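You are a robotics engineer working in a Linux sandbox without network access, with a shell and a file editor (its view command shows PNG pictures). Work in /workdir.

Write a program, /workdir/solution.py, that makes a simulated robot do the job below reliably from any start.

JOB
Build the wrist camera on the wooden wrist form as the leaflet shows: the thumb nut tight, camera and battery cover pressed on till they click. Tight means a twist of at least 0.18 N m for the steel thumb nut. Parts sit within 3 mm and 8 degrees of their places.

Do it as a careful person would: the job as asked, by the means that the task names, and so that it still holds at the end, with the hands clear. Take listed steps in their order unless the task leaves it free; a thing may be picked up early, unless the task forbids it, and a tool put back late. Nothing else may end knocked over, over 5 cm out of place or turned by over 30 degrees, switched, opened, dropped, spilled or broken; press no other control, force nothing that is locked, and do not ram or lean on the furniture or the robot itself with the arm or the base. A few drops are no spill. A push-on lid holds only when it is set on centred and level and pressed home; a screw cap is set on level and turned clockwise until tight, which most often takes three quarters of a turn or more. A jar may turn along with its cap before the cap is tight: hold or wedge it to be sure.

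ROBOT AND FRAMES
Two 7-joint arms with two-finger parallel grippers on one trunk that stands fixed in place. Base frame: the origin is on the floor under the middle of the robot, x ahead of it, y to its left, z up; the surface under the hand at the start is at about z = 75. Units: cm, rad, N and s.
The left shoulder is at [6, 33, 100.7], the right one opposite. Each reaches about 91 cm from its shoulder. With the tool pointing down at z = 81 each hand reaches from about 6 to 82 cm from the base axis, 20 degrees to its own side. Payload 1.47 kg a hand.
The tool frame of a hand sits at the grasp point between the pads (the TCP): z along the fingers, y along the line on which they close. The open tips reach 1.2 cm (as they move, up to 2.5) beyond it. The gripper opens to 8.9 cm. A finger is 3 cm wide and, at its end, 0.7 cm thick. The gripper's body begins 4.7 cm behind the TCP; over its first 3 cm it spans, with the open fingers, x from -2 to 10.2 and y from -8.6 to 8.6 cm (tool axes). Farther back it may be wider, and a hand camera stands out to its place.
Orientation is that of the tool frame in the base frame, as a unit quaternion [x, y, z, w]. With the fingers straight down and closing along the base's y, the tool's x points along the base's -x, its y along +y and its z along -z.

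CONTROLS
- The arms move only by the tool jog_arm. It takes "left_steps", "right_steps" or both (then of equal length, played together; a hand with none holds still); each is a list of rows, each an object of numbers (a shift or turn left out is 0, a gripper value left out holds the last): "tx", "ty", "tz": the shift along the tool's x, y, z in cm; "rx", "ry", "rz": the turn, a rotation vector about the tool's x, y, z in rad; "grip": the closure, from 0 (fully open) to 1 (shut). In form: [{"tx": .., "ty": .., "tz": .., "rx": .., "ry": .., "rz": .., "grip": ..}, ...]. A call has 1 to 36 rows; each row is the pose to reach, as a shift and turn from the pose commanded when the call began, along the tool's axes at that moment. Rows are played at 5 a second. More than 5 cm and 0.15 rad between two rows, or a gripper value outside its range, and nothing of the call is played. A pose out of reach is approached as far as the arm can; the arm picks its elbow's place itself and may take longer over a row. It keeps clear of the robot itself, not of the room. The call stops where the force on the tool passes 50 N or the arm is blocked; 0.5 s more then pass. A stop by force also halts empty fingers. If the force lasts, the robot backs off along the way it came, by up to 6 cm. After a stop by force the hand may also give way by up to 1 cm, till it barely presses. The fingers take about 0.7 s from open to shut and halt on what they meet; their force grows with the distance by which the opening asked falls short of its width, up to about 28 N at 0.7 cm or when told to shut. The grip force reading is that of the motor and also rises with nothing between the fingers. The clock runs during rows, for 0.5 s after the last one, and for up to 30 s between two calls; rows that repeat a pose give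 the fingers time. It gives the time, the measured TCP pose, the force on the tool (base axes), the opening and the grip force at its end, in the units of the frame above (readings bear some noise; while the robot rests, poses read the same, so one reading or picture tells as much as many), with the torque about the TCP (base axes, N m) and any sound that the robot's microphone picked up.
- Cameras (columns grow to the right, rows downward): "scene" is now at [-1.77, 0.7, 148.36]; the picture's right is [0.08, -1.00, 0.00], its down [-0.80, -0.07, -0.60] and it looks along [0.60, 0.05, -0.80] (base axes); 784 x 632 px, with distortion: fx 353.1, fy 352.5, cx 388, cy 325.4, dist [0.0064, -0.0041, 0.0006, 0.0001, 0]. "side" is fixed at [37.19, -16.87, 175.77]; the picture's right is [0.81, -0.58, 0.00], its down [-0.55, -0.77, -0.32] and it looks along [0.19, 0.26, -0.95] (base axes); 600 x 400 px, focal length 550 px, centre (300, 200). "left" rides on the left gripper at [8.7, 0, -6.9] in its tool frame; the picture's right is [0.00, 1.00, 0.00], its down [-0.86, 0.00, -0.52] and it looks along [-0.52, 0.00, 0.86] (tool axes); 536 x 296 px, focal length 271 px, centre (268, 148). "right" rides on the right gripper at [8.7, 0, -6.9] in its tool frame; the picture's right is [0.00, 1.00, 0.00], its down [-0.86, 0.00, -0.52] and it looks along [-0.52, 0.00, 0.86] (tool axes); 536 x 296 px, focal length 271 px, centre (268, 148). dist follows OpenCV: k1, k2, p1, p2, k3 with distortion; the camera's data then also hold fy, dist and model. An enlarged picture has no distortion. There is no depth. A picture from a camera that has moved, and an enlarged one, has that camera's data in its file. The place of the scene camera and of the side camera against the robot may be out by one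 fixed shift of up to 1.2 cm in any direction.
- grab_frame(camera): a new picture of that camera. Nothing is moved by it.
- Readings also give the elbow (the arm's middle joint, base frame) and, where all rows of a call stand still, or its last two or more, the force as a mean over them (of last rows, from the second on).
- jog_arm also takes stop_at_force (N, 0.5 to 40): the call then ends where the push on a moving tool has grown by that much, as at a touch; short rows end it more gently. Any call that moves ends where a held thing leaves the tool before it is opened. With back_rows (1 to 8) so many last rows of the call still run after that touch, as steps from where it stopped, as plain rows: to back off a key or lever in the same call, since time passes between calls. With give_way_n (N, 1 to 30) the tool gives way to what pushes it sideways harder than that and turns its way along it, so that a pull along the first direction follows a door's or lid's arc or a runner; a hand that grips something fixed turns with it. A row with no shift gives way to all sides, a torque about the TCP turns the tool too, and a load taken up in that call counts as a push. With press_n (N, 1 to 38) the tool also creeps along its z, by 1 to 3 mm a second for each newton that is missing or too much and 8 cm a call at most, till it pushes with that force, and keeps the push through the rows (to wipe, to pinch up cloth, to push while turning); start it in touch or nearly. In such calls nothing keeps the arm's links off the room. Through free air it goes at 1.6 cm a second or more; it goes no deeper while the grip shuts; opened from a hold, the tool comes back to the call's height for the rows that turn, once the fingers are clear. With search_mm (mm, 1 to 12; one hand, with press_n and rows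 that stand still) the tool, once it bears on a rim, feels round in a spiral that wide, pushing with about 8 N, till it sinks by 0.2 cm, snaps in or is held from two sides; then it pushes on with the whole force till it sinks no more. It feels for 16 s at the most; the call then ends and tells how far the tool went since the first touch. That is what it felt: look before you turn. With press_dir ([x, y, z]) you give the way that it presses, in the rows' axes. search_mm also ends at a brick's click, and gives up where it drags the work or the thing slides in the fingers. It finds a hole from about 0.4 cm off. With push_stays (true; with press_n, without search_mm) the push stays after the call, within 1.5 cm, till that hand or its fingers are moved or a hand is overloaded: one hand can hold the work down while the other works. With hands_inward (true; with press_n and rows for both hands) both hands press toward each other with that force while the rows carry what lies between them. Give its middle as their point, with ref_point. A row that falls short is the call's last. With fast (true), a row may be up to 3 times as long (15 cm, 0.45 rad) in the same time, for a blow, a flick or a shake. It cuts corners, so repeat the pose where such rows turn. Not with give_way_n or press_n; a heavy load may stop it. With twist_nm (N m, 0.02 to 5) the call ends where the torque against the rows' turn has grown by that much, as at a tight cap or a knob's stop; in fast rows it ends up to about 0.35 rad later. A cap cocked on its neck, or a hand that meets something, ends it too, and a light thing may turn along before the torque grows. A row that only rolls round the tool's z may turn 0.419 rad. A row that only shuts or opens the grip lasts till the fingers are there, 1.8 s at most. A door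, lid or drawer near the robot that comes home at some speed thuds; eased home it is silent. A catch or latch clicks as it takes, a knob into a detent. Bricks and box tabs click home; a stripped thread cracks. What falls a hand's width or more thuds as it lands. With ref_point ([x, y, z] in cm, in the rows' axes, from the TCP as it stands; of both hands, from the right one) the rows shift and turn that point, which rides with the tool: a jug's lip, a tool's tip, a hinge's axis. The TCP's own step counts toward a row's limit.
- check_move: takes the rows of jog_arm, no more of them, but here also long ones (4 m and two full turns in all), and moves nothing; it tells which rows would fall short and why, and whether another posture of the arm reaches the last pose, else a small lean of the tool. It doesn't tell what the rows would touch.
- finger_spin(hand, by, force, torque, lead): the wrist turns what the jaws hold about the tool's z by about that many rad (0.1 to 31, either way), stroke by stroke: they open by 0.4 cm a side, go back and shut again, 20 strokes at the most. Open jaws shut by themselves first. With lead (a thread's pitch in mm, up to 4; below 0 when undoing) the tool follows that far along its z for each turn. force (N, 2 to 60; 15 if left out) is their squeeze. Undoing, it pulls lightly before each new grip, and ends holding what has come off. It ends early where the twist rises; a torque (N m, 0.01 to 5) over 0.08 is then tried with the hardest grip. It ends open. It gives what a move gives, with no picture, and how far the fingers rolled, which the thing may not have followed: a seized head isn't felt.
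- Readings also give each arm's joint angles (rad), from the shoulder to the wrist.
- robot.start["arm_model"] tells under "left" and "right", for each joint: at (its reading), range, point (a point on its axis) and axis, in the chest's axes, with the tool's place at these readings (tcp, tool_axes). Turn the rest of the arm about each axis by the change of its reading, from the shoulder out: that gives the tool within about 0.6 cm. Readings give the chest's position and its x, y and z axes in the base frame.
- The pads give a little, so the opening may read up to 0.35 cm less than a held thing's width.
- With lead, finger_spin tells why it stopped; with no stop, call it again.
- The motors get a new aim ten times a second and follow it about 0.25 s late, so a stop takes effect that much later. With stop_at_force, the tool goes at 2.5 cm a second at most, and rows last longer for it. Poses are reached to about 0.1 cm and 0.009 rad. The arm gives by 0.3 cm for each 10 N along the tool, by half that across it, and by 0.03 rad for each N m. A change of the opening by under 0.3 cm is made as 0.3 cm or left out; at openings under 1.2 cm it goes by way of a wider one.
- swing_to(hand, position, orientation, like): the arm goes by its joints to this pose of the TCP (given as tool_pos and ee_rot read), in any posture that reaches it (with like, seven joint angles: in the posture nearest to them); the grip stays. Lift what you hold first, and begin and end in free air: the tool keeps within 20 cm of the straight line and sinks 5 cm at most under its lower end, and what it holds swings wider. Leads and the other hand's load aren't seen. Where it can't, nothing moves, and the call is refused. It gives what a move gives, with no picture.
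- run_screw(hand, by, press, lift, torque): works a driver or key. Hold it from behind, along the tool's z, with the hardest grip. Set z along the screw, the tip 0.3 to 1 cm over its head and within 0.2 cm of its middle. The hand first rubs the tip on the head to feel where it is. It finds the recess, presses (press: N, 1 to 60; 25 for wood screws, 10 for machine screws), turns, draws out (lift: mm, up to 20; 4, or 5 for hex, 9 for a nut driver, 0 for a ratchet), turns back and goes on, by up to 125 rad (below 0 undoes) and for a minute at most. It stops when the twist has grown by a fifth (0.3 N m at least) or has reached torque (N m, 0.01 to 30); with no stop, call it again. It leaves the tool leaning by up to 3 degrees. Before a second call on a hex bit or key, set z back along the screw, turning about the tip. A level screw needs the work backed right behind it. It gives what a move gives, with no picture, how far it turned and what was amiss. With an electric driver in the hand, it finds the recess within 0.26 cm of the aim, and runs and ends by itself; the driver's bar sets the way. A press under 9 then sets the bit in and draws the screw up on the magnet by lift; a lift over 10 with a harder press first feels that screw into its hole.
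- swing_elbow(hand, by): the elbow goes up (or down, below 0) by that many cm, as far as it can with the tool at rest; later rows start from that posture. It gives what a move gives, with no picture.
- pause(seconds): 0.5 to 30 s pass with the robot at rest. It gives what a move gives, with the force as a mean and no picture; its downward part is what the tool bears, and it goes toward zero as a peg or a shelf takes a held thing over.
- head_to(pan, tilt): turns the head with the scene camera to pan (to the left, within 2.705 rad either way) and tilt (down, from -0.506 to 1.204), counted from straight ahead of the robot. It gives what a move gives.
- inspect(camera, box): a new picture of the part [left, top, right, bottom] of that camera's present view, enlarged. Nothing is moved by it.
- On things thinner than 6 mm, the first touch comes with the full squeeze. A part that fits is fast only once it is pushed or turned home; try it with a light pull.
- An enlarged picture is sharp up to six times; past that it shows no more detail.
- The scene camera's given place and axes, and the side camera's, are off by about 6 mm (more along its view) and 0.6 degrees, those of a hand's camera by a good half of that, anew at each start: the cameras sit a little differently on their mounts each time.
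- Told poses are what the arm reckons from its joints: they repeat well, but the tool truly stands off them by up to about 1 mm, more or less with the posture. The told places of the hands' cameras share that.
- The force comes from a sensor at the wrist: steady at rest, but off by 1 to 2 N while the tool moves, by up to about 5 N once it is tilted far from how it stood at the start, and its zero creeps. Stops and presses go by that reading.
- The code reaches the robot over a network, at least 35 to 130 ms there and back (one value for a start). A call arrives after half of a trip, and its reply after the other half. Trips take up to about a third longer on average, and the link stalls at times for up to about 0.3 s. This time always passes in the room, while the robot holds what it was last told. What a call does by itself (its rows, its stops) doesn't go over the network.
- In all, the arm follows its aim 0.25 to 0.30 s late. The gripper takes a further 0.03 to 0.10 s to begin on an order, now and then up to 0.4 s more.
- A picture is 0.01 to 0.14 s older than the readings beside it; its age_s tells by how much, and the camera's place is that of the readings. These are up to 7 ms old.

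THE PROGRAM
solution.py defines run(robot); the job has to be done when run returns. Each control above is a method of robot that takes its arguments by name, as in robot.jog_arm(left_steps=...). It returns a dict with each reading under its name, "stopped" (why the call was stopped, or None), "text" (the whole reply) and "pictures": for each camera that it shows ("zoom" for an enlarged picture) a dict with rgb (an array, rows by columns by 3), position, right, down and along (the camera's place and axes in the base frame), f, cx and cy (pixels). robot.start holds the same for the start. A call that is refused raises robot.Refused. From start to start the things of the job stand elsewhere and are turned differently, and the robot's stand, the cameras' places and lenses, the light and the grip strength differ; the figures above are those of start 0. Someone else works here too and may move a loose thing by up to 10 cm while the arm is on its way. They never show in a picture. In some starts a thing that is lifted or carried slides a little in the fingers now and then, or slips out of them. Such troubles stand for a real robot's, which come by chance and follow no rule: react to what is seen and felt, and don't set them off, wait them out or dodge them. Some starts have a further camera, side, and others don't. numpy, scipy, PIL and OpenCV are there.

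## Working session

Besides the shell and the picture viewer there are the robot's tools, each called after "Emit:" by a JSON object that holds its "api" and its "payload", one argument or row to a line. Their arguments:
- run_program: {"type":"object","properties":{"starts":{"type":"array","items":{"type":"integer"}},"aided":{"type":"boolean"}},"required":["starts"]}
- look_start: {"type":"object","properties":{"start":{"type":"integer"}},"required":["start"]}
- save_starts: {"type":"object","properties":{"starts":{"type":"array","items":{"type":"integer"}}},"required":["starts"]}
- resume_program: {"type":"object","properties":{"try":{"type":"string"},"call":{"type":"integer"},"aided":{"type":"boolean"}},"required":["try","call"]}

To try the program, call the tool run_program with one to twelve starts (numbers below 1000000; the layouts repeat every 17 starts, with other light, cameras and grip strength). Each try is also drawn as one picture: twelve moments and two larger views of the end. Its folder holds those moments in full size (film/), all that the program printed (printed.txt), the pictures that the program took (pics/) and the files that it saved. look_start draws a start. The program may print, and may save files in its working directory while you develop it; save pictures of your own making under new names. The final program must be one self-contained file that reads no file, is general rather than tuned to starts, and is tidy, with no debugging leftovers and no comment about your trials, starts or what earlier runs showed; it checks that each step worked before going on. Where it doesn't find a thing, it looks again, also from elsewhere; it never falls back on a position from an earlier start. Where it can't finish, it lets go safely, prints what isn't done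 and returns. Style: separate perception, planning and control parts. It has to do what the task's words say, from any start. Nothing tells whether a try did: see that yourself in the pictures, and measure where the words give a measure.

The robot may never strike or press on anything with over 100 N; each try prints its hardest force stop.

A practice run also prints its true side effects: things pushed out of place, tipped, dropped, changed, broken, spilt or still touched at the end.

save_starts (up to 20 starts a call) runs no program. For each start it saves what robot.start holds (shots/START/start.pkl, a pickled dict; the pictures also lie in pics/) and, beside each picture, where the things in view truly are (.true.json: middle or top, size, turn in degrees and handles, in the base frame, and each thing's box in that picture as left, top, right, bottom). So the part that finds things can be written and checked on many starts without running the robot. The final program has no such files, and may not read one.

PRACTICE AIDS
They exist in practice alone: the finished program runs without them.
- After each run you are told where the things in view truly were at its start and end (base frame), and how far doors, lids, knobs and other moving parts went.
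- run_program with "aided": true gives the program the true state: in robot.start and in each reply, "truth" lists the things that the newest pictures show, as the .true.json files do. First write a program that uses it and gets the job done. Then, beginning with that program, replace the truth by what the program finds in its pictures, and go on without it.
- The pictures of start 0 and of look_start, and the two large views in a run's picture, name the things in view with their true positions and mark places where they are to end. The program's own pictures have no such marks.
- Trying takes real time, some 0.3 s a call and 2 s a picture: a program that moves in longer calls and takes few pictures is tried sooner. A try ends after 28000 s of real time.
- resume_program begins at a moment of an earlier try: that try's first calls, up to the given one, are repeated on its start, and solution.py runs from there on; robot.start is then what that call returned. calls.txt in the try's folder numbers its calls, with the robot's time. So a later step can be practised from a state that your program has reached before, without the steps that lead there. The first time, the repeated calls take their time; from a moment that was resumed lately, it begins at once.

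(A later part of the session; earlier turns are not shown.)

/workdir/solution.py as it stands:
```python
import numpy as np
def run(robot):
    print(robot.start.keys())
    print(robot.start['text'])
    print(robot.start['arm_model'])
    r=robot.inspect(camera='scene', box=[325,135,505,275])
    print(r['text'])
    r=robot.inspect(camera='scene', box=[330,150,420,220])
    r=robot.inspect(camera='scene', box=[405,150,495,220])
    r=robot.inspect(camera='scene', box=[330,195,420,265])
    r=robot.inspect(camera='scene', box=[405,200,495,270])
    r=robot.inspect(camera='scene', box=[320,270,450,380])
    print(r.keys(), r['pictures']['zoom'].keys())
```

View /workdir/pics/m1.png

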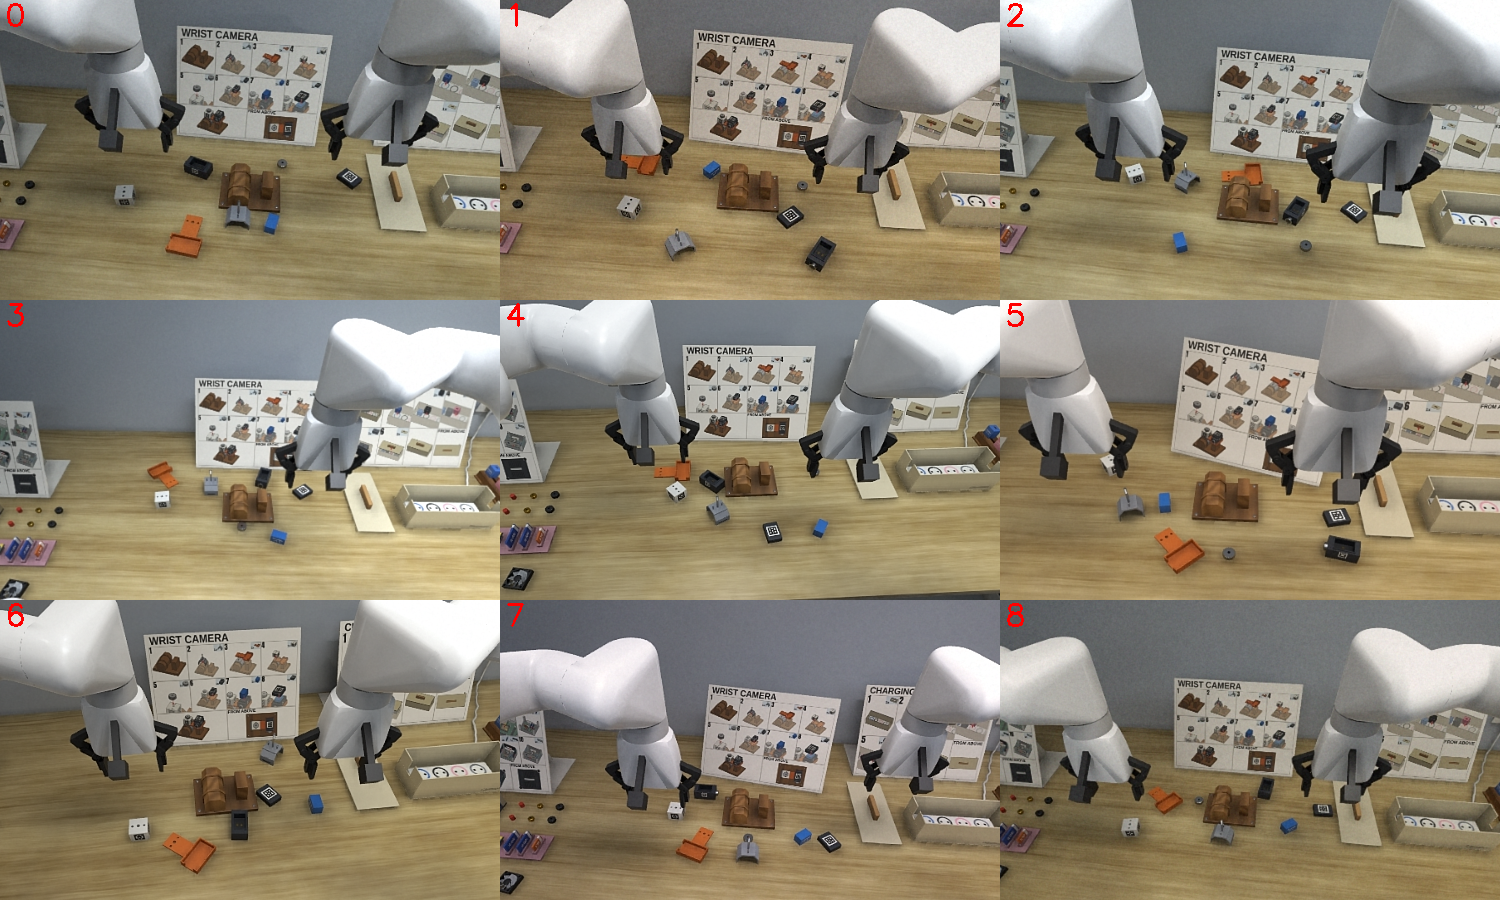

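View /workdir/pics/m2.png

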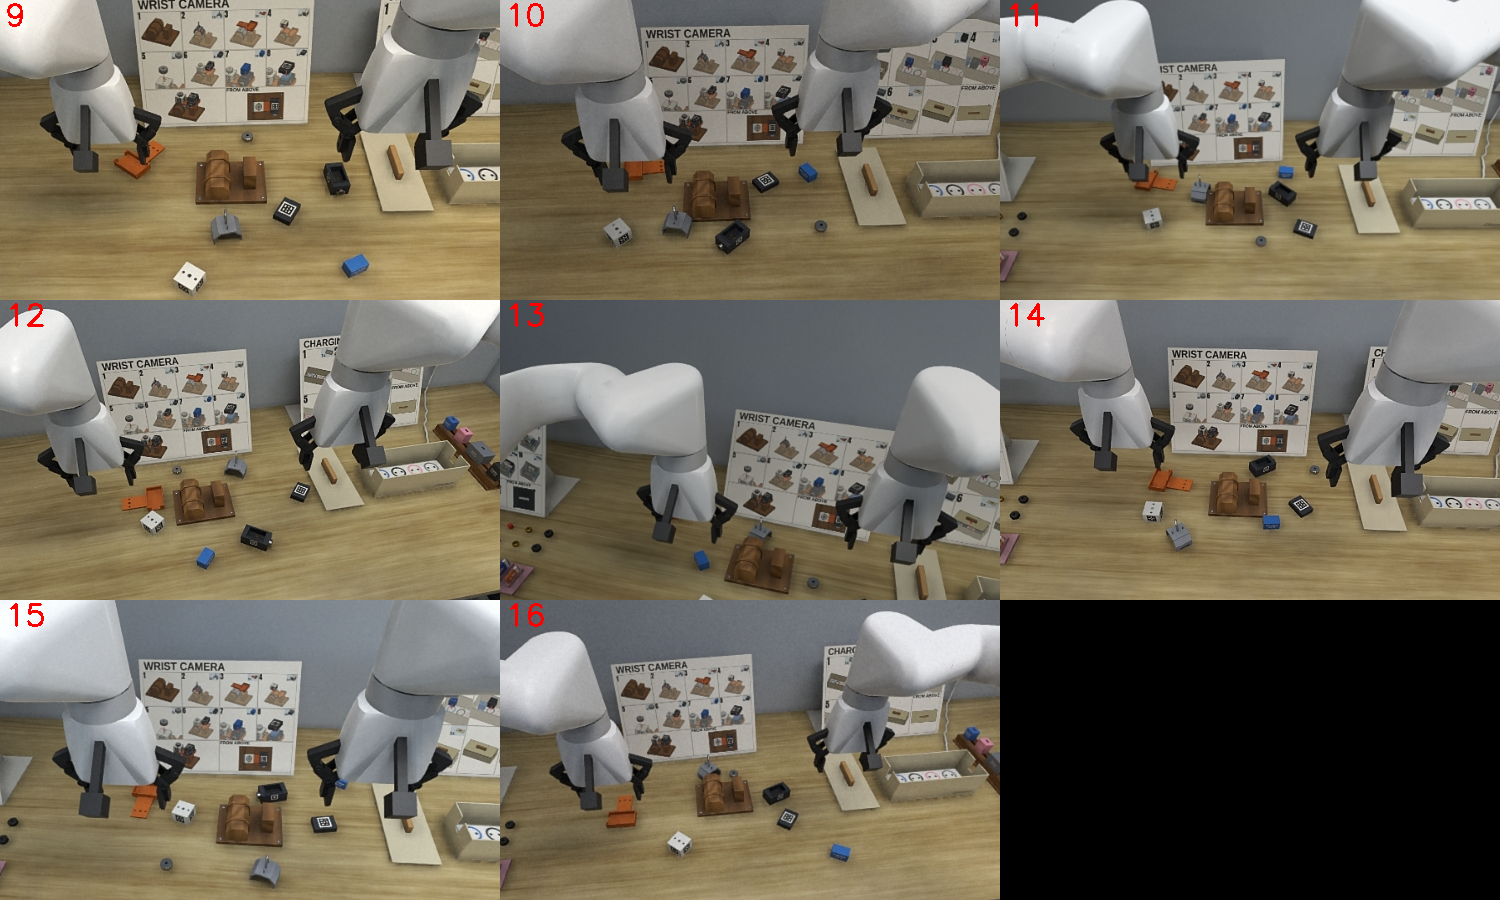

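```bash
mkdir -p /workdir/dev && cd /workdir/dev && cat > xbase.py <<'E'
import numpy as np, pickle, time
from scipy.spatial.transform import Rotation as Rot
def down(yaw):
    return Rot.from_euler('z',yaw).as_matrix()@np.diag([-1.,1,-1])
class X:
    def __init__(s,robot):
        s.r=robot; s.last=robot.start; s.shots=[]
    def pose(s,h):
        return np.array(s.last[h+'_tool_pos']),Rot.from_quat(s.last[h+'_ee_rot']).as_matrix()
    def jog(s,h,rows,**k):
        s.last=s.r.jog_arm(**{h+'_steps':rows},**k); return s.last
    def move(s,h,p,R=None,grip=None,step=4.0,**k):
        p0,R0=s.pose(h)
        if R is None: R=R0
        d=R0.T@(np.array(p)-p0); w=Rot.from_matrix(R0.T@R).as_rotvec()
        n=int(max(1,np.ceil(np.linalg.norm(d)/step),np.ceil(np.linalg.norm(w)/0.14)))
        rows=[]
        for i in range(1,n+1):
            r=dict(zip(['tx','ty','tz','rx','ry','rz'],map(float,np.r_[d,w]*i/n)))
            if grip is not None: r['grip']=grip
            rows.append(r)
        return s.jog(h,rows,**k)
    def swing(s,h,p,R,**k):
        s.last=s.r.swing_to(hand=h,position=list(map(float,p)),orientation=list(map(float,Rot.from_matrix(R).as_quat())),**k); return s.last
    def zoom(s,h,pt,rad,tag):
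        f=s.r.grab_frame(camera=h)['pictures'][h]
        d=np.array(pt)-f['position']; z=d@f['along']
        u=f['cx']+f['f']*(d@f['right'])/z; v=f['cy']+f['f']*(d@f['down'])/z
        r=f['f']*rad/z
        box=[int(max(0,u-r*1.81)),int(max(0,v-r)),int(min(536,u+r*1.81)),int(min(296,v+r))]
        zz=s.r.inspect(camera=h,box=box)['pictures']['zoom']
        s.shots.append(dict(tag=tag,hand=h,full=f,zoom=zz,box=box,pose=s.pose(h),q=s.last[h+'_joint angles']))
    def save(s):
        pickle.dump(s.shots,open('shots.pkl','wb'))
E
cat > e1.py <<'E'
def run(robot):
    x=X(robot)
    print(robot.start['truth'])
    t0=time.time()
    r=x.move('left',[50,10,95],down(0)); print(r['text'],list(r['pictures']),r.keys(),time.time()-t0)
    r=x.move('left',[50,10,95],down(0)); print(r['left_tool_pos'],r['left_ee_rot'],time.time()-t0)
    r=robot.grab_frame(camera='left'); print(r['text'],r.keys(),{k:v for k,v in r['pictures']['left'].items() if k!='rgb'},time.time()-t0)
    x.zoom('left',[48.8,1.7,79.4],5,'cuff');print(time.time()-t0)
    print({k:v for k,v in x.shots[-1]['zoom'].items() if k!='rgb'},x.shots[-1]['zoom']['rgb'].shape,x.shots[-1]['box'])
    r=x.move('left',[50,10,95],down(0.5)); print(r['left_tool_pos'],r['left_ee_rot'],r['left_joint angles'])
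    r=x.move('left',[50,10,95],down(-1.0)); print(r['left_tool_pos'],r['left_ee_rot'],r['left_joint angles'],r['text'])
    r=robot.check_move(left_steps=[dict(tx=-30)]); print(r)
    r=x.swing('left',[50,10,95],down(2.0)); print(r['text'])
    x.save()
E
cat xbase.py e1.py > ../solution.py
```

```text
(no output)
```

Emit:
{"api": "run_program", "payload": {
  "starts": [0],
  "aided": true
}}

```text
start 0: the program ran to its end; ended at 12 s after 9 calls; force stops 0; side effects: none; picture: runs/003_start0/film.png
truly, at the start (base frame, cm): wrist cuff middle [48.8, 1.7, 79.4], turned -91.0 degrees; camera bracket middle [43.7, 13.6, 75.8], turned 172.0 degrees; marker block middle [53.5, 31.6, 76.6], turned 98.0 degrees; camera battery middle [48.0, -6.7, 76.3], turned -105.0 degrees; steel thumb nut middle [69.3, -9.6, 75.7], turned -105.0 degrees; camera body middle [65.1, 14.2, 76.7], turned 159.0 degrees; battery cover middle [65.5, -28.0, 75.8], turned 135.0 degrees; charging box lid middle [62.5, -39.5, 76.7], turned 0.0 degrees
truly, at the end (base frame, cm): wrist cuff middle [48.8, 1.7, 79.4], turned -91.0 degrees; camera bracket middle [43.7, 13.6, 75.8], turned 172.0 degrees; marker block middle [53.5, 31.6, 76.6], turned 98.0 degrees; camera battery middle [48.0, -6.7, 76.3], turned -105.0 degrees; steel thumb nut middle [69.3, -9.6, 75.7], turned -105.0 degrees; camera body middle [65.1, 14.2, 76.7], turned 159.0 degrees; battery cover middle [65.5, -28.0, 75.8], turned 135.0 degrees; leaflet middle [88.0, 1.3, 88.3], turned -92.0 degrees; charging box lid middle [62.5, -39.5, 76.7], turned 0.0 degrees
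0.929]
{'stopped': None, 'text': 'left hand would fall short: row 1 (row 1: joint 7 at its end (1 is at the shoulder); short by 12.1 cm and 0.0 rad; no clear posture reaches the last pose from here; it does with the tool turned by [-0.436, -0.279, 0.0] rad about the base axes)', 'left hand would fall short': 'row 1 (row 1: joint 7 at its end (1 is at the shoulder); short by 12.1 cm and 0.0 rad; no clear posture reaches the last pose from here; it does with the tool turned by [-0.436, -0.279, 0.0] rad about the base axes)', 'truth': [{'name': 'wrist cuff', 'centre': [48.8, 1.7, 79.4], 'size': [6.0, 4.4, 8.8], 'yaw': -91.0, 'tilt': 0, 'foot_top_z': [75.0, 83.8]}, {'name': 'camera bracket', 'centre': [43.7, 13.6, 75.8], 'size': [11.5, 7.7, 1.7], 'yaw': 172.0, 'tilt': 0, 'foot_top_z': [75.0, 76.7]}, {'name': 'marker block', 'centre': [53.5, 31.6, 76.6], 'size': [4.4, 4.4, 3.2], 'yaw': 98.0, 'tilt': 0, 'foot_top_z': [75.0, 78.2]}, {'name': 'camera battery', 'centre': [48.0, -6.7, 76.3], 'size': [2.6, 4.2, 2.7], 'yaw': -105.0, 'tilt': 0, 'foot_top_z': [75.0, 77.7]}, {'name': 'steel thumb nut', 'centre': [69.3, -9.6, 75.7], 'size': [2.8, 2.8, 1.5], 'yaw': -105.0, 'tilt': 0, 'foot_top_z': [75.0, 76.5]}, {'name': 'camera body', 'centre': [65.1, 14.2, 76.7], 'size': [4.0, 7.7, 3.5], 'yaw': 159.0, 'tilt': 0, 'foot_top_z': [75.0, 78.5]}, {'name': 'battery cover', 'centre': [65.5, -28.0, 75.8], 'size': [4.0, 5.6, 1.6], 'yaw': 135.0, 'tilt': 0, 'foot_top_z': [75.0, 76.6]}, {'name': 'leaflet', 'centre': [88.0, 1.3, 88.3], 'size': [42.0, 19.3, 26.5], 'yaw': -92.0, 'tilt': 0, 'foot_top_z': [75.0, 101.5]}, {'name': 'charging box lid', 'centre': [62.5, -39.5, 76.7], 'size': [26.2, 11.2, 3.5], 'yaw': 0.0, 'tilt': 0, 'foot_top_z': [75.0, 78.5]}], 'pictures': {}}
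t: 12.4
left_tool_pos: [50.03, 9.96, 94.98]
left_ee_rot: [0.842, -0.539, -0.001, 0.001]
left_force: [-0.1, 0.2, 0.1]
left_ft_torque: [-0.03, -0.01, 0.01]
left_width: 8.88
left_finger_force: 0.1
left_joint angles: [-1.433, -0.408, 1.765, 1.944, 0.442, 1.155, -0.981]
left_elbow: [9.39, 19.9, 127.21]
right_tool_pos: [42.31, -18.7, 108.14]
right_ee_rot: [-0.001, 1.0, 0.002, 0.0]
right_force: [0.0, -0.4, -0.1]
right_ft_torque: [0.07, 0.01, -0.01]
right_width: 8.88
right_finger_force: 0.1
right_joint angles: [1.435, -0.496, -0.822, 2.005, -0.353, 1.491, -2.436]
right_elbow: [8.3, -44.19, 128.2]
chest position: [0.02, 0.02, 100.71]
chest axes: [[1.0, 0.0, 0.0], [0.0, 1.0, 0.0], [0.0, 0.0, 1.0]]
head pan, tilt: [0.084, 0.929]
```

```bash
cd /workdir; ls runs/003_start0 runs/003_start0/pics; cut -c1-420 runs/003_start0/printed.txt | grep -v '^right_\|^chest\|^head' | head -42; cat runs/003_start0/calls.txt
```

```text
runs/003_start0:
calls.txt
film
film.png
pics
printed.txt
shots.pkl
solution.py

runs/003_start0/pics:
000_left.json
000_left.png
000_right.json
000_right.png
000_scene.json
000_scene.png
000_side.json
000_side.png
003_left.json
003_left.png
004_left.json
004_left.png
005_zoom.json
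005_zoom.png
[{'name': 'wrist cuff', 'centre': [48.8, 1.7, 79.4], 'size': [6.0, 4.4, 8.8], 'yaw': -91.0, 'tilt': 0, 'foot_top_z': [75.0, 83.8]}, {'name': 'camera bracket', 'centre': [43.7, 13.6, 75.8], 'size': [11.5, 7.7, 1.7], 'yaw': 172.0, 'tilt': 0, 'foot_top_z': [75.0, 76.7]}, {'name': 'marker block', 'centre': [53.5, 31.6, 76.6], 'size': [4.4, 4.4, 3.2], 'yaw': 98.0, 'tilt': 0, 'foot_top_z': [75.0, 78.2]}, {'name': 'camera b
t: 1.6
left_tool_pos: [50.02, 9.9, 95.05]
left_ee_rot: [-0.002, 1.0, 0.0, 0.0]
left_force: [0.1, 0.2, 0.5]
left_ft_torque: [-0.02, 0.0, 0.01]
left_width: 8.88
left_finger_force: 0.0
left_joint angles: [0.698, 0.11, -0.223, 1.962, 0.028, 1.073, -2.676]
left_elbow: [13.1, 28.59, 129.31]
left joints allow a turn about the tool's z of: [0.349, -5.76]
[49.97, 10.03, 95.01] [0.003, 1.0, 0.0, 0.0] 0.6106321811676025
taken dict_keys(['stopped', 'text', 'taken', 'truth', 'pictures']) {'position': array([ 41.37,   9.99, 101.87]), 'right': array([ 4.9e-03,  1.0e+00, -1.0e-04]), 'down': array([ 0.8551, -0.0041,  0.5185]), 'along': array([ 0.5185, -0.0026, -0.8551]), 'f': 271.2, 'cx': 268.0, 'cy': 148.0, 'age_s': 0.043} 0.8794000148773193
1.3401908874511719
{'position': array([ 41.37,   9.99, 101.87]), 'right': array([ 5.e-03,  1.e+00, -1.e-04]), 'down': array([ 0.855 , -0.0042,  0.5186]), 'along': array([ 0.5186, -0.0026, -0.8551]), 'f': 682.4, 'cx': 513.4, 'cy': 305.3, 'age_s': 0.042} (296, 536, 3) [64, 27, 277, 144]
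[50.01, 10.07, 94.93] [-0.249, 0.969, 0.0, 0.0] [0.707, 0.106, -0.234, 1.969, 0.028, 1.068, -2.178]
[50.03, 9.96, 95.0] [0.482, 0.876, -0.001, 0.002] [-0.77, 0.953, 1.695, 1.895, -0.949, 1.478, -3.011] t: 9.1
left_tool_pos: [50.03, 9.96, 95.0]
left_ee_rot: [0.482, 0.876, -0.001, 0.002]
left_force: [0.1, 0.0, 0.0]
left_ft_torque: [0.0, 0.02, 0.0]
left_width: 8.88
left_finger_force: 0.0
left_joint angles: [-0.77, 0.953, 1.695, 1.895, -0.949, 1.478, -3.011]
left_elbow: [26.5, 45.61, 118.2]
left joints allow a turn about the tool's z of: [0.175, -6.283]
{'stopped': None, 'text': 'left hand would fall short: row 1 (row 1: joint 7 at its end (1 is at the shoulder); short by 12.1 cm and 0.0 rad; no clear posture reaches the last pose from here; it does with the tool turned by [-0.436, -0.279, 0.0] rad about the base axes)', 'left hand would fall short': 'row 1 (row 1: joint 7 at its end (1 is at the shoulder); short by 12.1 cm and 0.0 rad; no clear posture reaches the 
t: 12.4
left_tool_pos: [50.03, 9.96, 94.98]
left_ee_rot: [0.842, -0.539, -0.001, 0.001]
left_force: [-0.1, 0.2, 0.1]
left_ft_torque: [-0.03, -0.01, 0.01]
left_width: 8.88
left_finger_force: 0.1
left_joint angles: [-1.433, -0.408, 1.765, 1.944, 0.442, 1.155, -0.981]
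left_elbow: [9.39, 19.9, 127.21]
1 1.6 s jog_arm
2 2.5 s jog_arm
3 2.6 s grab_frame
4 2.8 s grab_frame
5 2.9 s inspect
6 4.4 s jog_arm
7 9.1 s jog_arm
8 9.2 s check_move
9 12.4 s swing_to
```

```bash
cd /workdir/dev && cat > e2.py <<'E'
def run(robot):
    x=X(robot)
    T={t['name']:t for t in robot.start['truth']}
    def ring(h,tag,c,rad,hh,yaws,tilt=0.0):
        for y in yaws:
            R=down(y)@Rot.from_euler('y',tilt).as_matrix()
            cam=np.array([8.7,0,-6.9]); al=np.array([-0.5184,0,0.8551])
            p=np.array(c)-R@(cam+al*hh)
            p0,R0=x.pose(h)
            r=x.move(h,p,R)
            if r['stopped']: print(tag,y,r['stopped'])
            x.zoom(h,c,rad,tag)
    def up(h):
        p,R=x.pose(h); x.move(h,[p[0],p[1],98])
    x.move('right',[35,-40,105],down(0))
    Y=[0,1,2,3,4,5]
    F=[59.5,-0.5,78]
    for h,lst in (('left',[('marker block',3.6,17),('camera bracket',6.5,20),('wrist cuff',5.0,22),('camera body',4.6,18),('form',9,26)]),
                  ('right',[('camera battery',3,17),('steel thumb nut',2,16),('battery cover',3.6,16),('form',9,26)])):
        for n,rad,d in lst:
            c=T[n]['centre'] if n in T else F
            up(h); x.move(h,[c[0],c[1],98])
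            ring(h,n,c,rad,d,Y); Y=Y[::-1]
        up(h)
        x.move(h,[35,40 if h=='left' else -40,105])
        Y=[0,1,2,3,4,5]
    x.save()
E
cat xbase.py e2.py > ../solution.py
```

```text
(no output)
```

Emit:
{"api": "run_program", "payload": {
  "starts": [0]
}}

```text
start 0: the program crashed; ended at 0 s after 0 calls; force stops 0; side effects: none; picture: runs/004_start0/film.png
truly, at the start (base frame, cm): wrist cuff middle [48.8, 1.7, 79.4], turned -91.0 degrees; camera bracket middle [43.7, 13.6, 75.8], turned 172.0 degrees; marker block middle [53.5, 31.6, 76.6], turned 98.0 degrees; camera battery middle [48.0, -6.7, 76.3], turned -105.0 degrees; steel thumb nut middle [69.3, -9.6, 75.7], turned -105.0 degrees; camera body middle [65.1, 14.2, 76.7], turned 159.0 degrees; battery cover middle [65.5, -28.0, 75.8], turned 135.0 degrees; charging box lid middle [62.5, -39.5, 76.7], turned 0.0 degrees
truly, at the end (base frame, cm): wrist cuff middle [48.8, 1.7, 79.4], turned -91.0 degrees; camera bracket middle [43.7, 13.6, 75.8], turned 172.0 degrees; marker block middle [53.5, 31.6, 76.6], turned 98.0 degrees; camera battery middle [48.0, -6.7, 76.3], turned -105.0 degrees; steel thumb nut middle [69.3, -9.6, 75.7], turned -105.0 degrees; camera body middle [65.1, 14.2, 76.7], turned 159.0 degrees; battery cover middle [65.5, -28.0, 75.8], turned 135.0 degrees; charging box lid middle [62.5, -39.5, 76.7], turned 0.0 degrees
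Traceback (most recent call last):
  File "solution.py", line 37, in run
    T={t['name']:t for t in robot.start['truth']}
                            ~~~~~~~~~~~^^^^^^^^^
KeyError: 'truth'
```

Emit:
{"api": "run_program", "payload": {
  "starts": [0],
  "aided": true
}}

```text
start 0: the program ran to its end; ended at 176 s after 185 calls; force stops 0; side effects: none; picture: runs/005_start0/film.png
truly, at the start (base frame, cm): wrist cuff middle [48.8, 1.7, 79.4], turned -91.0 degrees; camera bracket middle [43.7, 13.6, 75.8], turned 172.0 degrees; marker block middle [53.5, 31.6, 76.6], turned 98.0 degrees; camera battery middle [48.0, -6.7, 76.3], turned -105.0 degrees; steel thumb nut middle [69.3, -9.6, 75.7], turned -105.0 degrees; camera body middle [65.1, 14.2, 76.7], turned 159.0 degrees; battery cover middle [65.5, -28.0, 75.8], turned 135.0 degrees; charging box lid middle [62.5, -39.5, 76.7], turned 0.0 degrees
truly, at the end (base frame, cm): wrist cuff middle [48.8, 1.7, 79.4], turned -91.0 degrees; camera bracket middle [43.7, 13.6, 75.8], turned 172.0 degrees; marker block middle [53.5, 31.6, 76.6], turned 98.0 degrees; camera battery middle [48.0, -6.7, 76.3], turned -105.0 degrees; steel thumb nut middle [69.3, -9.6, 75.7], turned -105.0 degrees; camera body middle [65.1, 14.2, 76.7], turned 159.0 degrees; battery cover middle [65.5, -28.0, 75.8], turned 135.0 degrees; drive card middle [40.0, 57.3, 77.1], turned 0.0 degrees; memory stick middle [40.0, 60.9, 77.4], turned -90.0 degrees; cooler fan middle [28.5, 60.0, 75.6], turned -100.0 degrees; black thumb nut middle [50.0, 58.5, 75.7], turned 90.0 degrees; card holder middle [40.0, 63.5, 76.0], turned -90.0 degrees; charging box lid middle [62.5, -39.5, 76.7], turned 0.0 degrees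; black thumb nut middle [55.5, 58.5, 75.7], turned 90.0 degrees; charging box middle [57.0, -62.0, 79.1], turned -90.0 degrees; heat sink middle [28.5, 70.0, 76.0], turned -84.0 degrees
```

```bash
cd /workdir; cp runs/005_start0/shots.pkl dev/ring0.pkl; cat > dev/mont.py <<'E'
import pickle,cv2,numpy as np,sys
def mont(ims,cols,fn,scale=1):
    ims=[np.ascontiguousarray(i) for i in ims]
    h=max(i.shape[0] for i in ims); w=max(i.shape[1] for i in ims)
    ims=[cv2.copyMakeBorder(i,0,h-i.shape[0],0,w-i.shape[1],0) for i in ims]
    while len(ims)%cols: ims.append(np.zeros_like(ims[0]))
    m=np.vstack([np.hstack(ims[i:i+cols]) for i in range(0,len(ims),cols)])
    if scale!=1: m=cv2.resize(m,None,fx=scale,fy=scale,interpolation=cv2.INTER_AREA if scale<1 else cv2.INTER_CUBIC)
    cv2.imwrite(fn,m[...,::-1])
E
cd dev; python3 - <<'E'
from mont import *
S=pickle.load(open('ring0.pkl','rb'))
g=lambda t:[(255*(s['zoom']['rgb'][:,90:446]/255.)**0.75).astype(np.uint8) for s in S if s['tag']==t]
mont(g('marker block')+g('wrist cuff'),4,'../pics/m1.png')
mont(g('camera body')+g('camera bracket'),4,'../pics/m2.png')
mont(g('camera battery')[:4]+g('steel thumb nut')[:4]+g('battery cover')[:4],4,'../pics/m3.png')
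mont(g('form')[:8],4,'../pics/m4.png')
E
```

```text
(no output)
```

View /workdir/pics/m1.png

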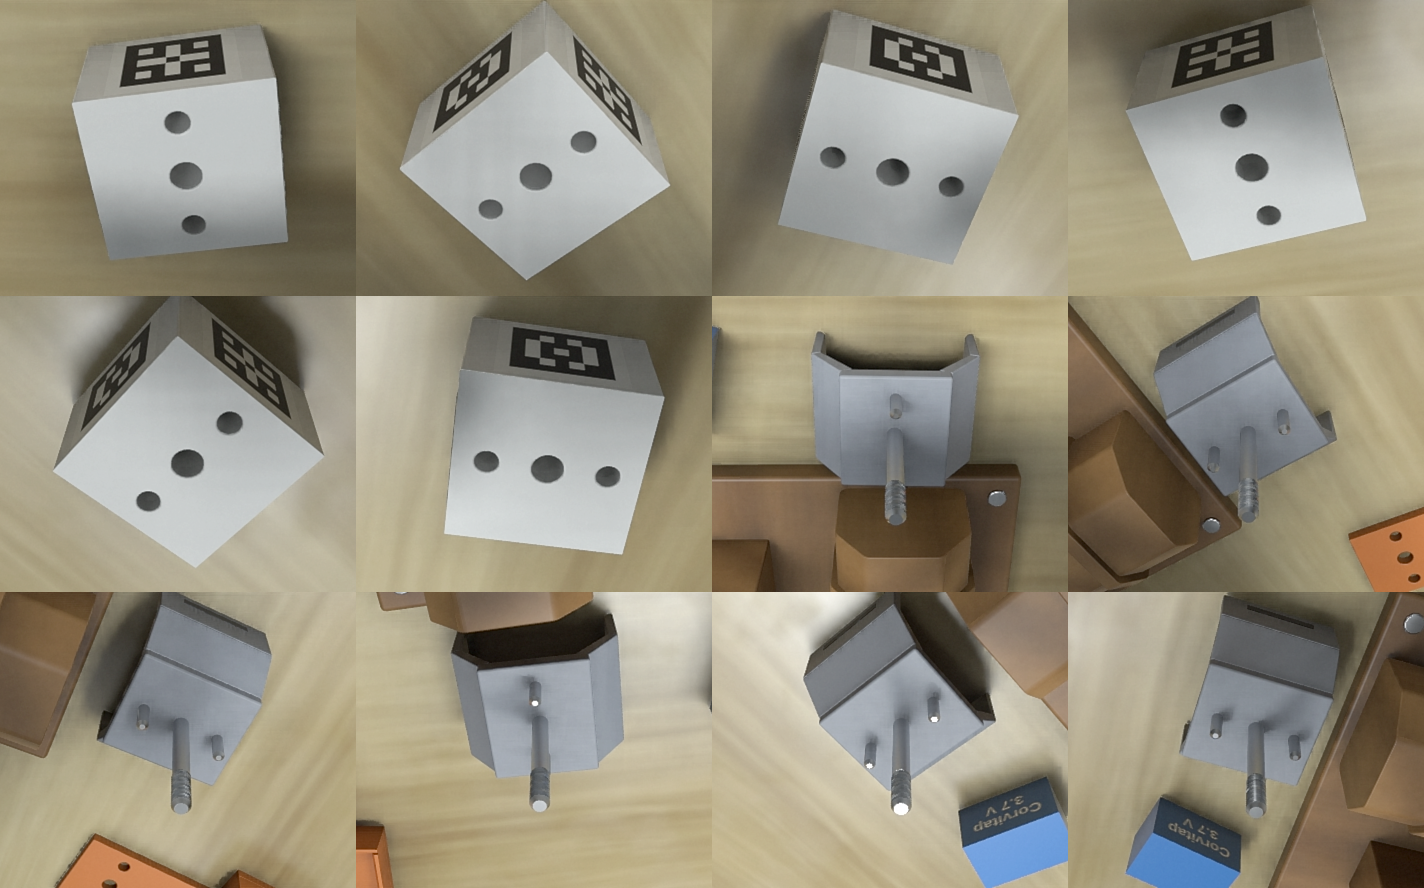

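View /workdir/pics/m2.png

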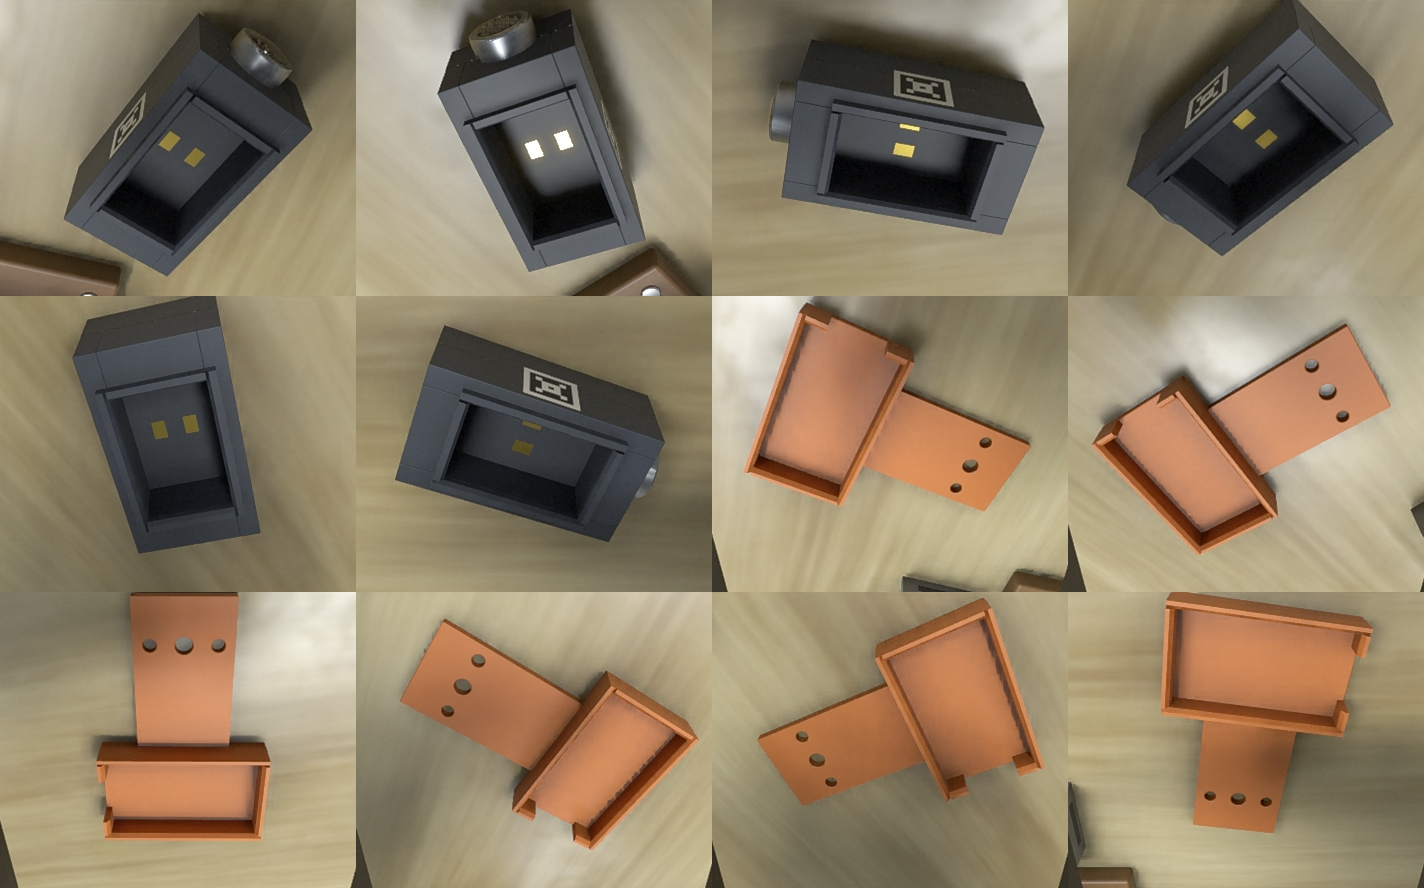

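View /workdir/pics/m3.png

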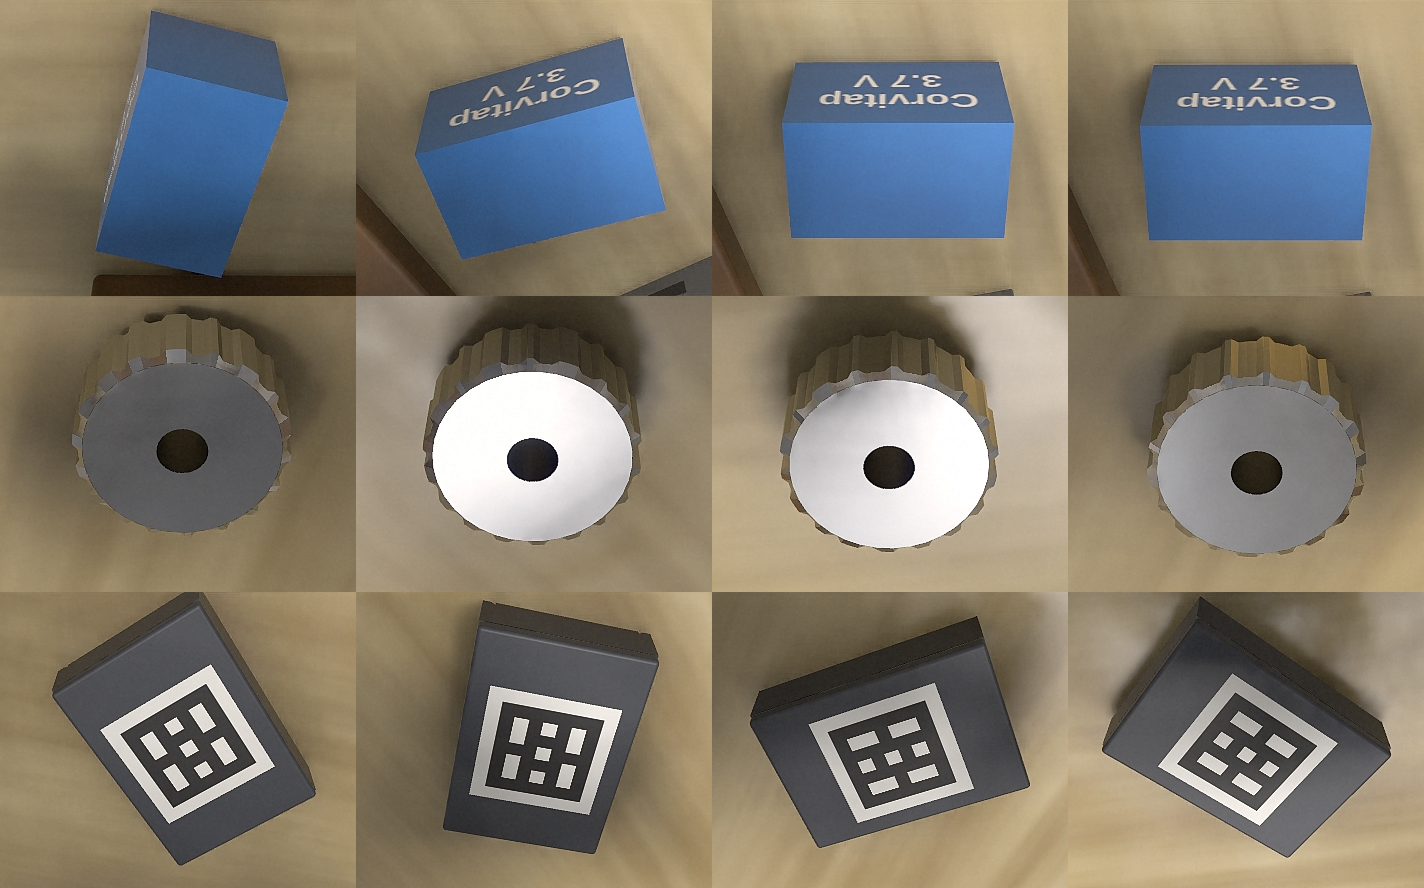

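View /workdir/pics/m4.png

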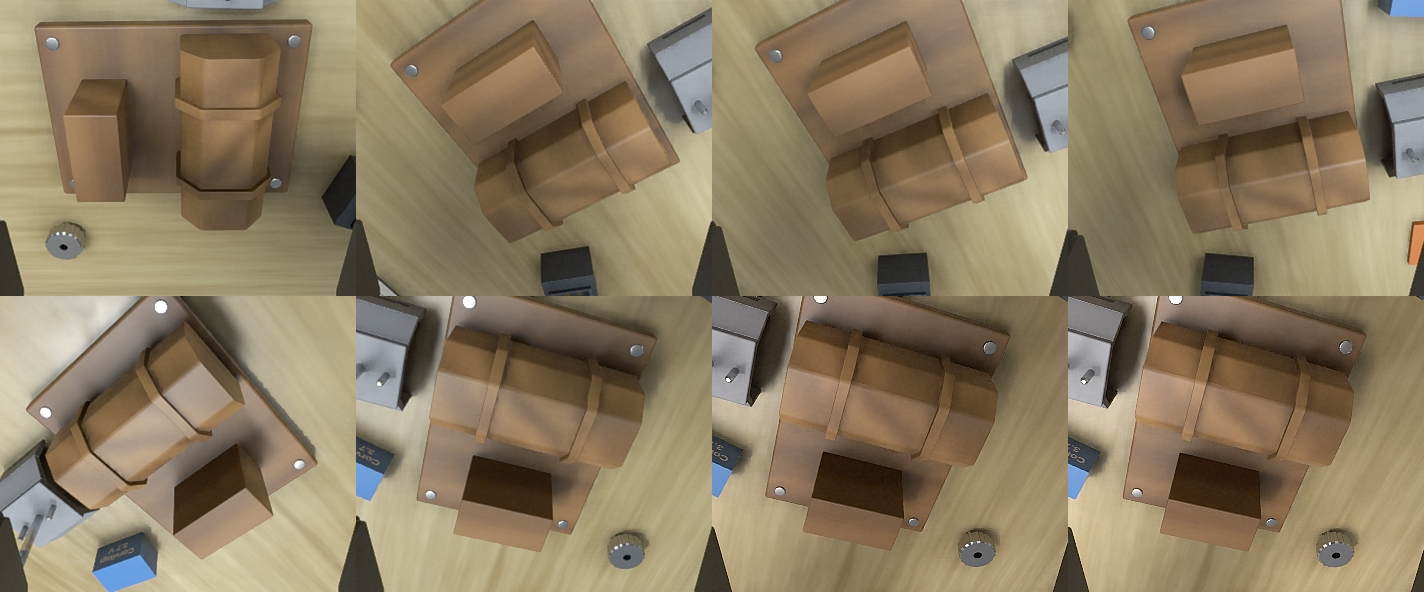

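```bash
cd /workdir/dev; python3 - <<'E'
import pickle
from mont import *
for s in range(17):
    d=pickle.load(open(f'/workdir/shots/{s}/start.pkl','rb'))
    from scipy.spatial.transform import Rotation as Rot
    o=[]
    for h in ('left','right'):
        p=d['pictures'][h]; R=Rot.from_quat(d[h+'_ee_rot']).as_matrix()
        o+= [np.round(R.T@(p['position']-d[h+'_tool_pos']),2).tolist(),np.round(R.T@p['along'],3).tolist(),p['f'],p['rgb'].shape[:2]]
    p=d['pictures']['scene']
    print(s,*o[:4],o[4],o[6],'|',p['f'],p['rgb'].shape[:2],np.round(p['position']),p.get('dist'),d['chest position'],d['head pan, tilt'])
S=pickle.load(open('ring0.pkl','rb'))
F=[s for s in S if s['tag']=='form']
mont([F[i]['zoom']['rgb'][:,90:446] for i in (0,5)],2,'../pics/m1.png',2)
E
```

```text
0 [8.62, -0.08, -6.89] [-0.518, 0.0, 0.855] 271.2 (296, 536) [8.65, 0.01, -6.86] 271.2 | 353.1 (632, 784) [ -2.   1. 148.] [ 0.0064 -0.0041  0.0006  0.0001  0.    ] [0.02, 0.02, 100.71] [0.084, 0.929]
1 [8.57, 0.04, -6.85] [-0.518, 0.0, 0.856] 271.2 (296, 536) [8.7, 0.06, -6.87] 271.2 | 357.2 (632, 784) [ -2.   1. 148.] [ 0.0064 -0.0041  0.0006  0.0001  0.    ] [0.0, 0.01, 100.7] [0.066, 0.932]
2 [8.79, -0.04, -6.83] [-0.519, 0.0, 0.855] 271.2 (296, 536) [8.65, -0.04, -6.88] 271.2 | 359.7 (632, 784) [ -1.   1. 149.] [ 0.0064 -0.0041  0.0006  0.0001  0.    ] [0.02, 0.0, 100.7] [0.12, 0.85]
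3 [8.65, -0.1, -6.84] [-0.516, -0.001, 0.857] 271.2 (296, 536) [8.52, 0.01, -6.74] 271.2 | 308.0 (632, 784) [ -1.   0. 149.] [ 0.0064 -0.0041  0.0006  0.0001  0.    ] [-0.01, 0.01, 100.69] [0.016, 0.853]
4 [8.57, -0.06, -6.87] [-0.517, 0.001, 0.856] 271.2 (296, 536) [8.65, 0.05, -6.9] 271.2 | 310.2 (632, 784) [ -2.  -0. 148.] [ 0.0064 -0.0041  0.0006  0.0001  0.    ] [0.0, 0.01, 100.7] [-0.045, 0.915]
5 [8.78, -0.02, -6.86] [-0.518, 0.0, 0.856] 271.2 (296, 536) [8.68, -0.02, -6.88] 271.2 | 396.7 (632, 784) [ -1.   0. 149.] [ 0.0064 -0.0041  0.0006  0.0001  0.    ] [0.0, 0.01, 100.7] [0.044, 0.857]
6 [8.81, -0.05, -6.82] [-0.518, -0.001, 0.856] 271.2 (296, 536) [8.69, -0.04, -6.87] 271.2 | 363.8 (632, 784) [ -2.  -1. 149.] [ 0.0064 -0.0041  0.0006  0.0001  0.    ] [-0.0, -0.0, 100.71] [-0.101, 0.908]
7 [8.55, 0.02, -6.84] [-0.518, -0.0, 0.855] 271.2 (296, 536) [8.67, 0.07, -6.89] 271.2 | 321.3 (632, 784) [ -1.   1. 150.] [ 0.0064 -0.0041  0.0006  0.0001  0.    ] [0.01, 0.01, 100.7] [0.072, 0.796]
8 [8.64, 0.06, -6.85] [-0.518, 0.002, 0.855] 271.2 (296, 536) [8.69, 0.06, -6.9] 271.2 | 309.0 (632, 784) [ -1.   1. 149.] [ 0.0064 -0.0041  0.0006  0.0001  0.    ] [0.0, 0.0, 100.7] [0.119, 0.845]
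9 [8.59, -0.13, -6.86] [-0.519, -0.0, 0.855] 271.2 (296, 536) [8.62, 0.05, -6.89] 271.2 | 413.3 (632, 784) [ -2.  -0. 148.] [ 0.0064 -0.0041  0.0006  0.0001  0.    ] [-0.01, -0.01, 100.71] [-0.003, 0.941]
10 [8.58, -0.12, -6.84] [-0.516, 0.001, 0.856] 271.2 (296, 536) [8.61, 0.02, -6.86] 271.2 | 395.0 (632, 784) [ -2.  -0. 149.] [ 0.0064 -0.0041  0.0006  0.0001  0.    ] [-0.01, 0.0, 100.69] [-0.035, 0.904]
11 [8.7, -0.13, -6.86] [-0.518, 0.002, 0.855] 271.2 (296, 536) [8.61, -0.02, -6.87] 271.2 | 333.4 (632, 784) [ -1.  -0. 149.] [ 0.0064 -0.0041  0.0006  0.0001  0.    ] [-0.01, -0.0, 100.69] [0.0, 0.88]
12 [8.69, -0.11, -6.87] [-0.517, 0.001, 0.856] 271.2 (296, 536) [8.6, 0.01, -6.87] 271.2 | 340.0 (632, 784) [ -2.  -2. 149.] [ 0.0064 -0.0041  0.0006  0.0001  0.    ] [-0.0, 0.01, 100.68] [-0.199, 0.894]
13 [8.57, 0.03, -6.85] [-0.517, 0.0, 0.856] 271.2 (296, 536) [8.73, 0.04, -6.84] 271.2 | 364.8 (632, 784) [ -1.   2. 150.] [ 0.0064 -0.0041  0.0006  0.0001  0.    ] [-0.01, 0.0, 100.71] [0.253, 0.735]
14 [8.6, 0.12, -6.85] [-0.519, -0.002, 0.855] 271.2 (296, 536) [8.72, 0.02, -6.89] 271.2 | 339.0 (632, 784) [ -2.   0. 149.] [ 0.0064 -0.0041  0.0006  0.0001  0.    ] [0.01, 0.0, 100.69] [0.044, 0.901]
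15 [8.56, 0.09, -6.52] [-0.516, -0.0, 0.856] 271.2 (296, 536) [8.71, -0.04, -6.87] 271.2 | 376.0 (632, 784) [ -1.   1. 149.] [ 0.0064 -0.0041  0.0006  0.0001  0.    ] [-0.02, 0.0, 100.68] [0.068, 0.84]
16 [8.8, -0.03, -6.84] [-0.515, -0.0, 0.857] 271.2 (296, 536) [8.66, -0.09, -6.87] 271.2 | 332.4 (632, 784) [ -1.  -1. 149.] [ 0.0064 -0.0041  0.0006  0.0001  0.    ] [-0.01, -0.01, 100.7] [-0.12, 0.867]
```

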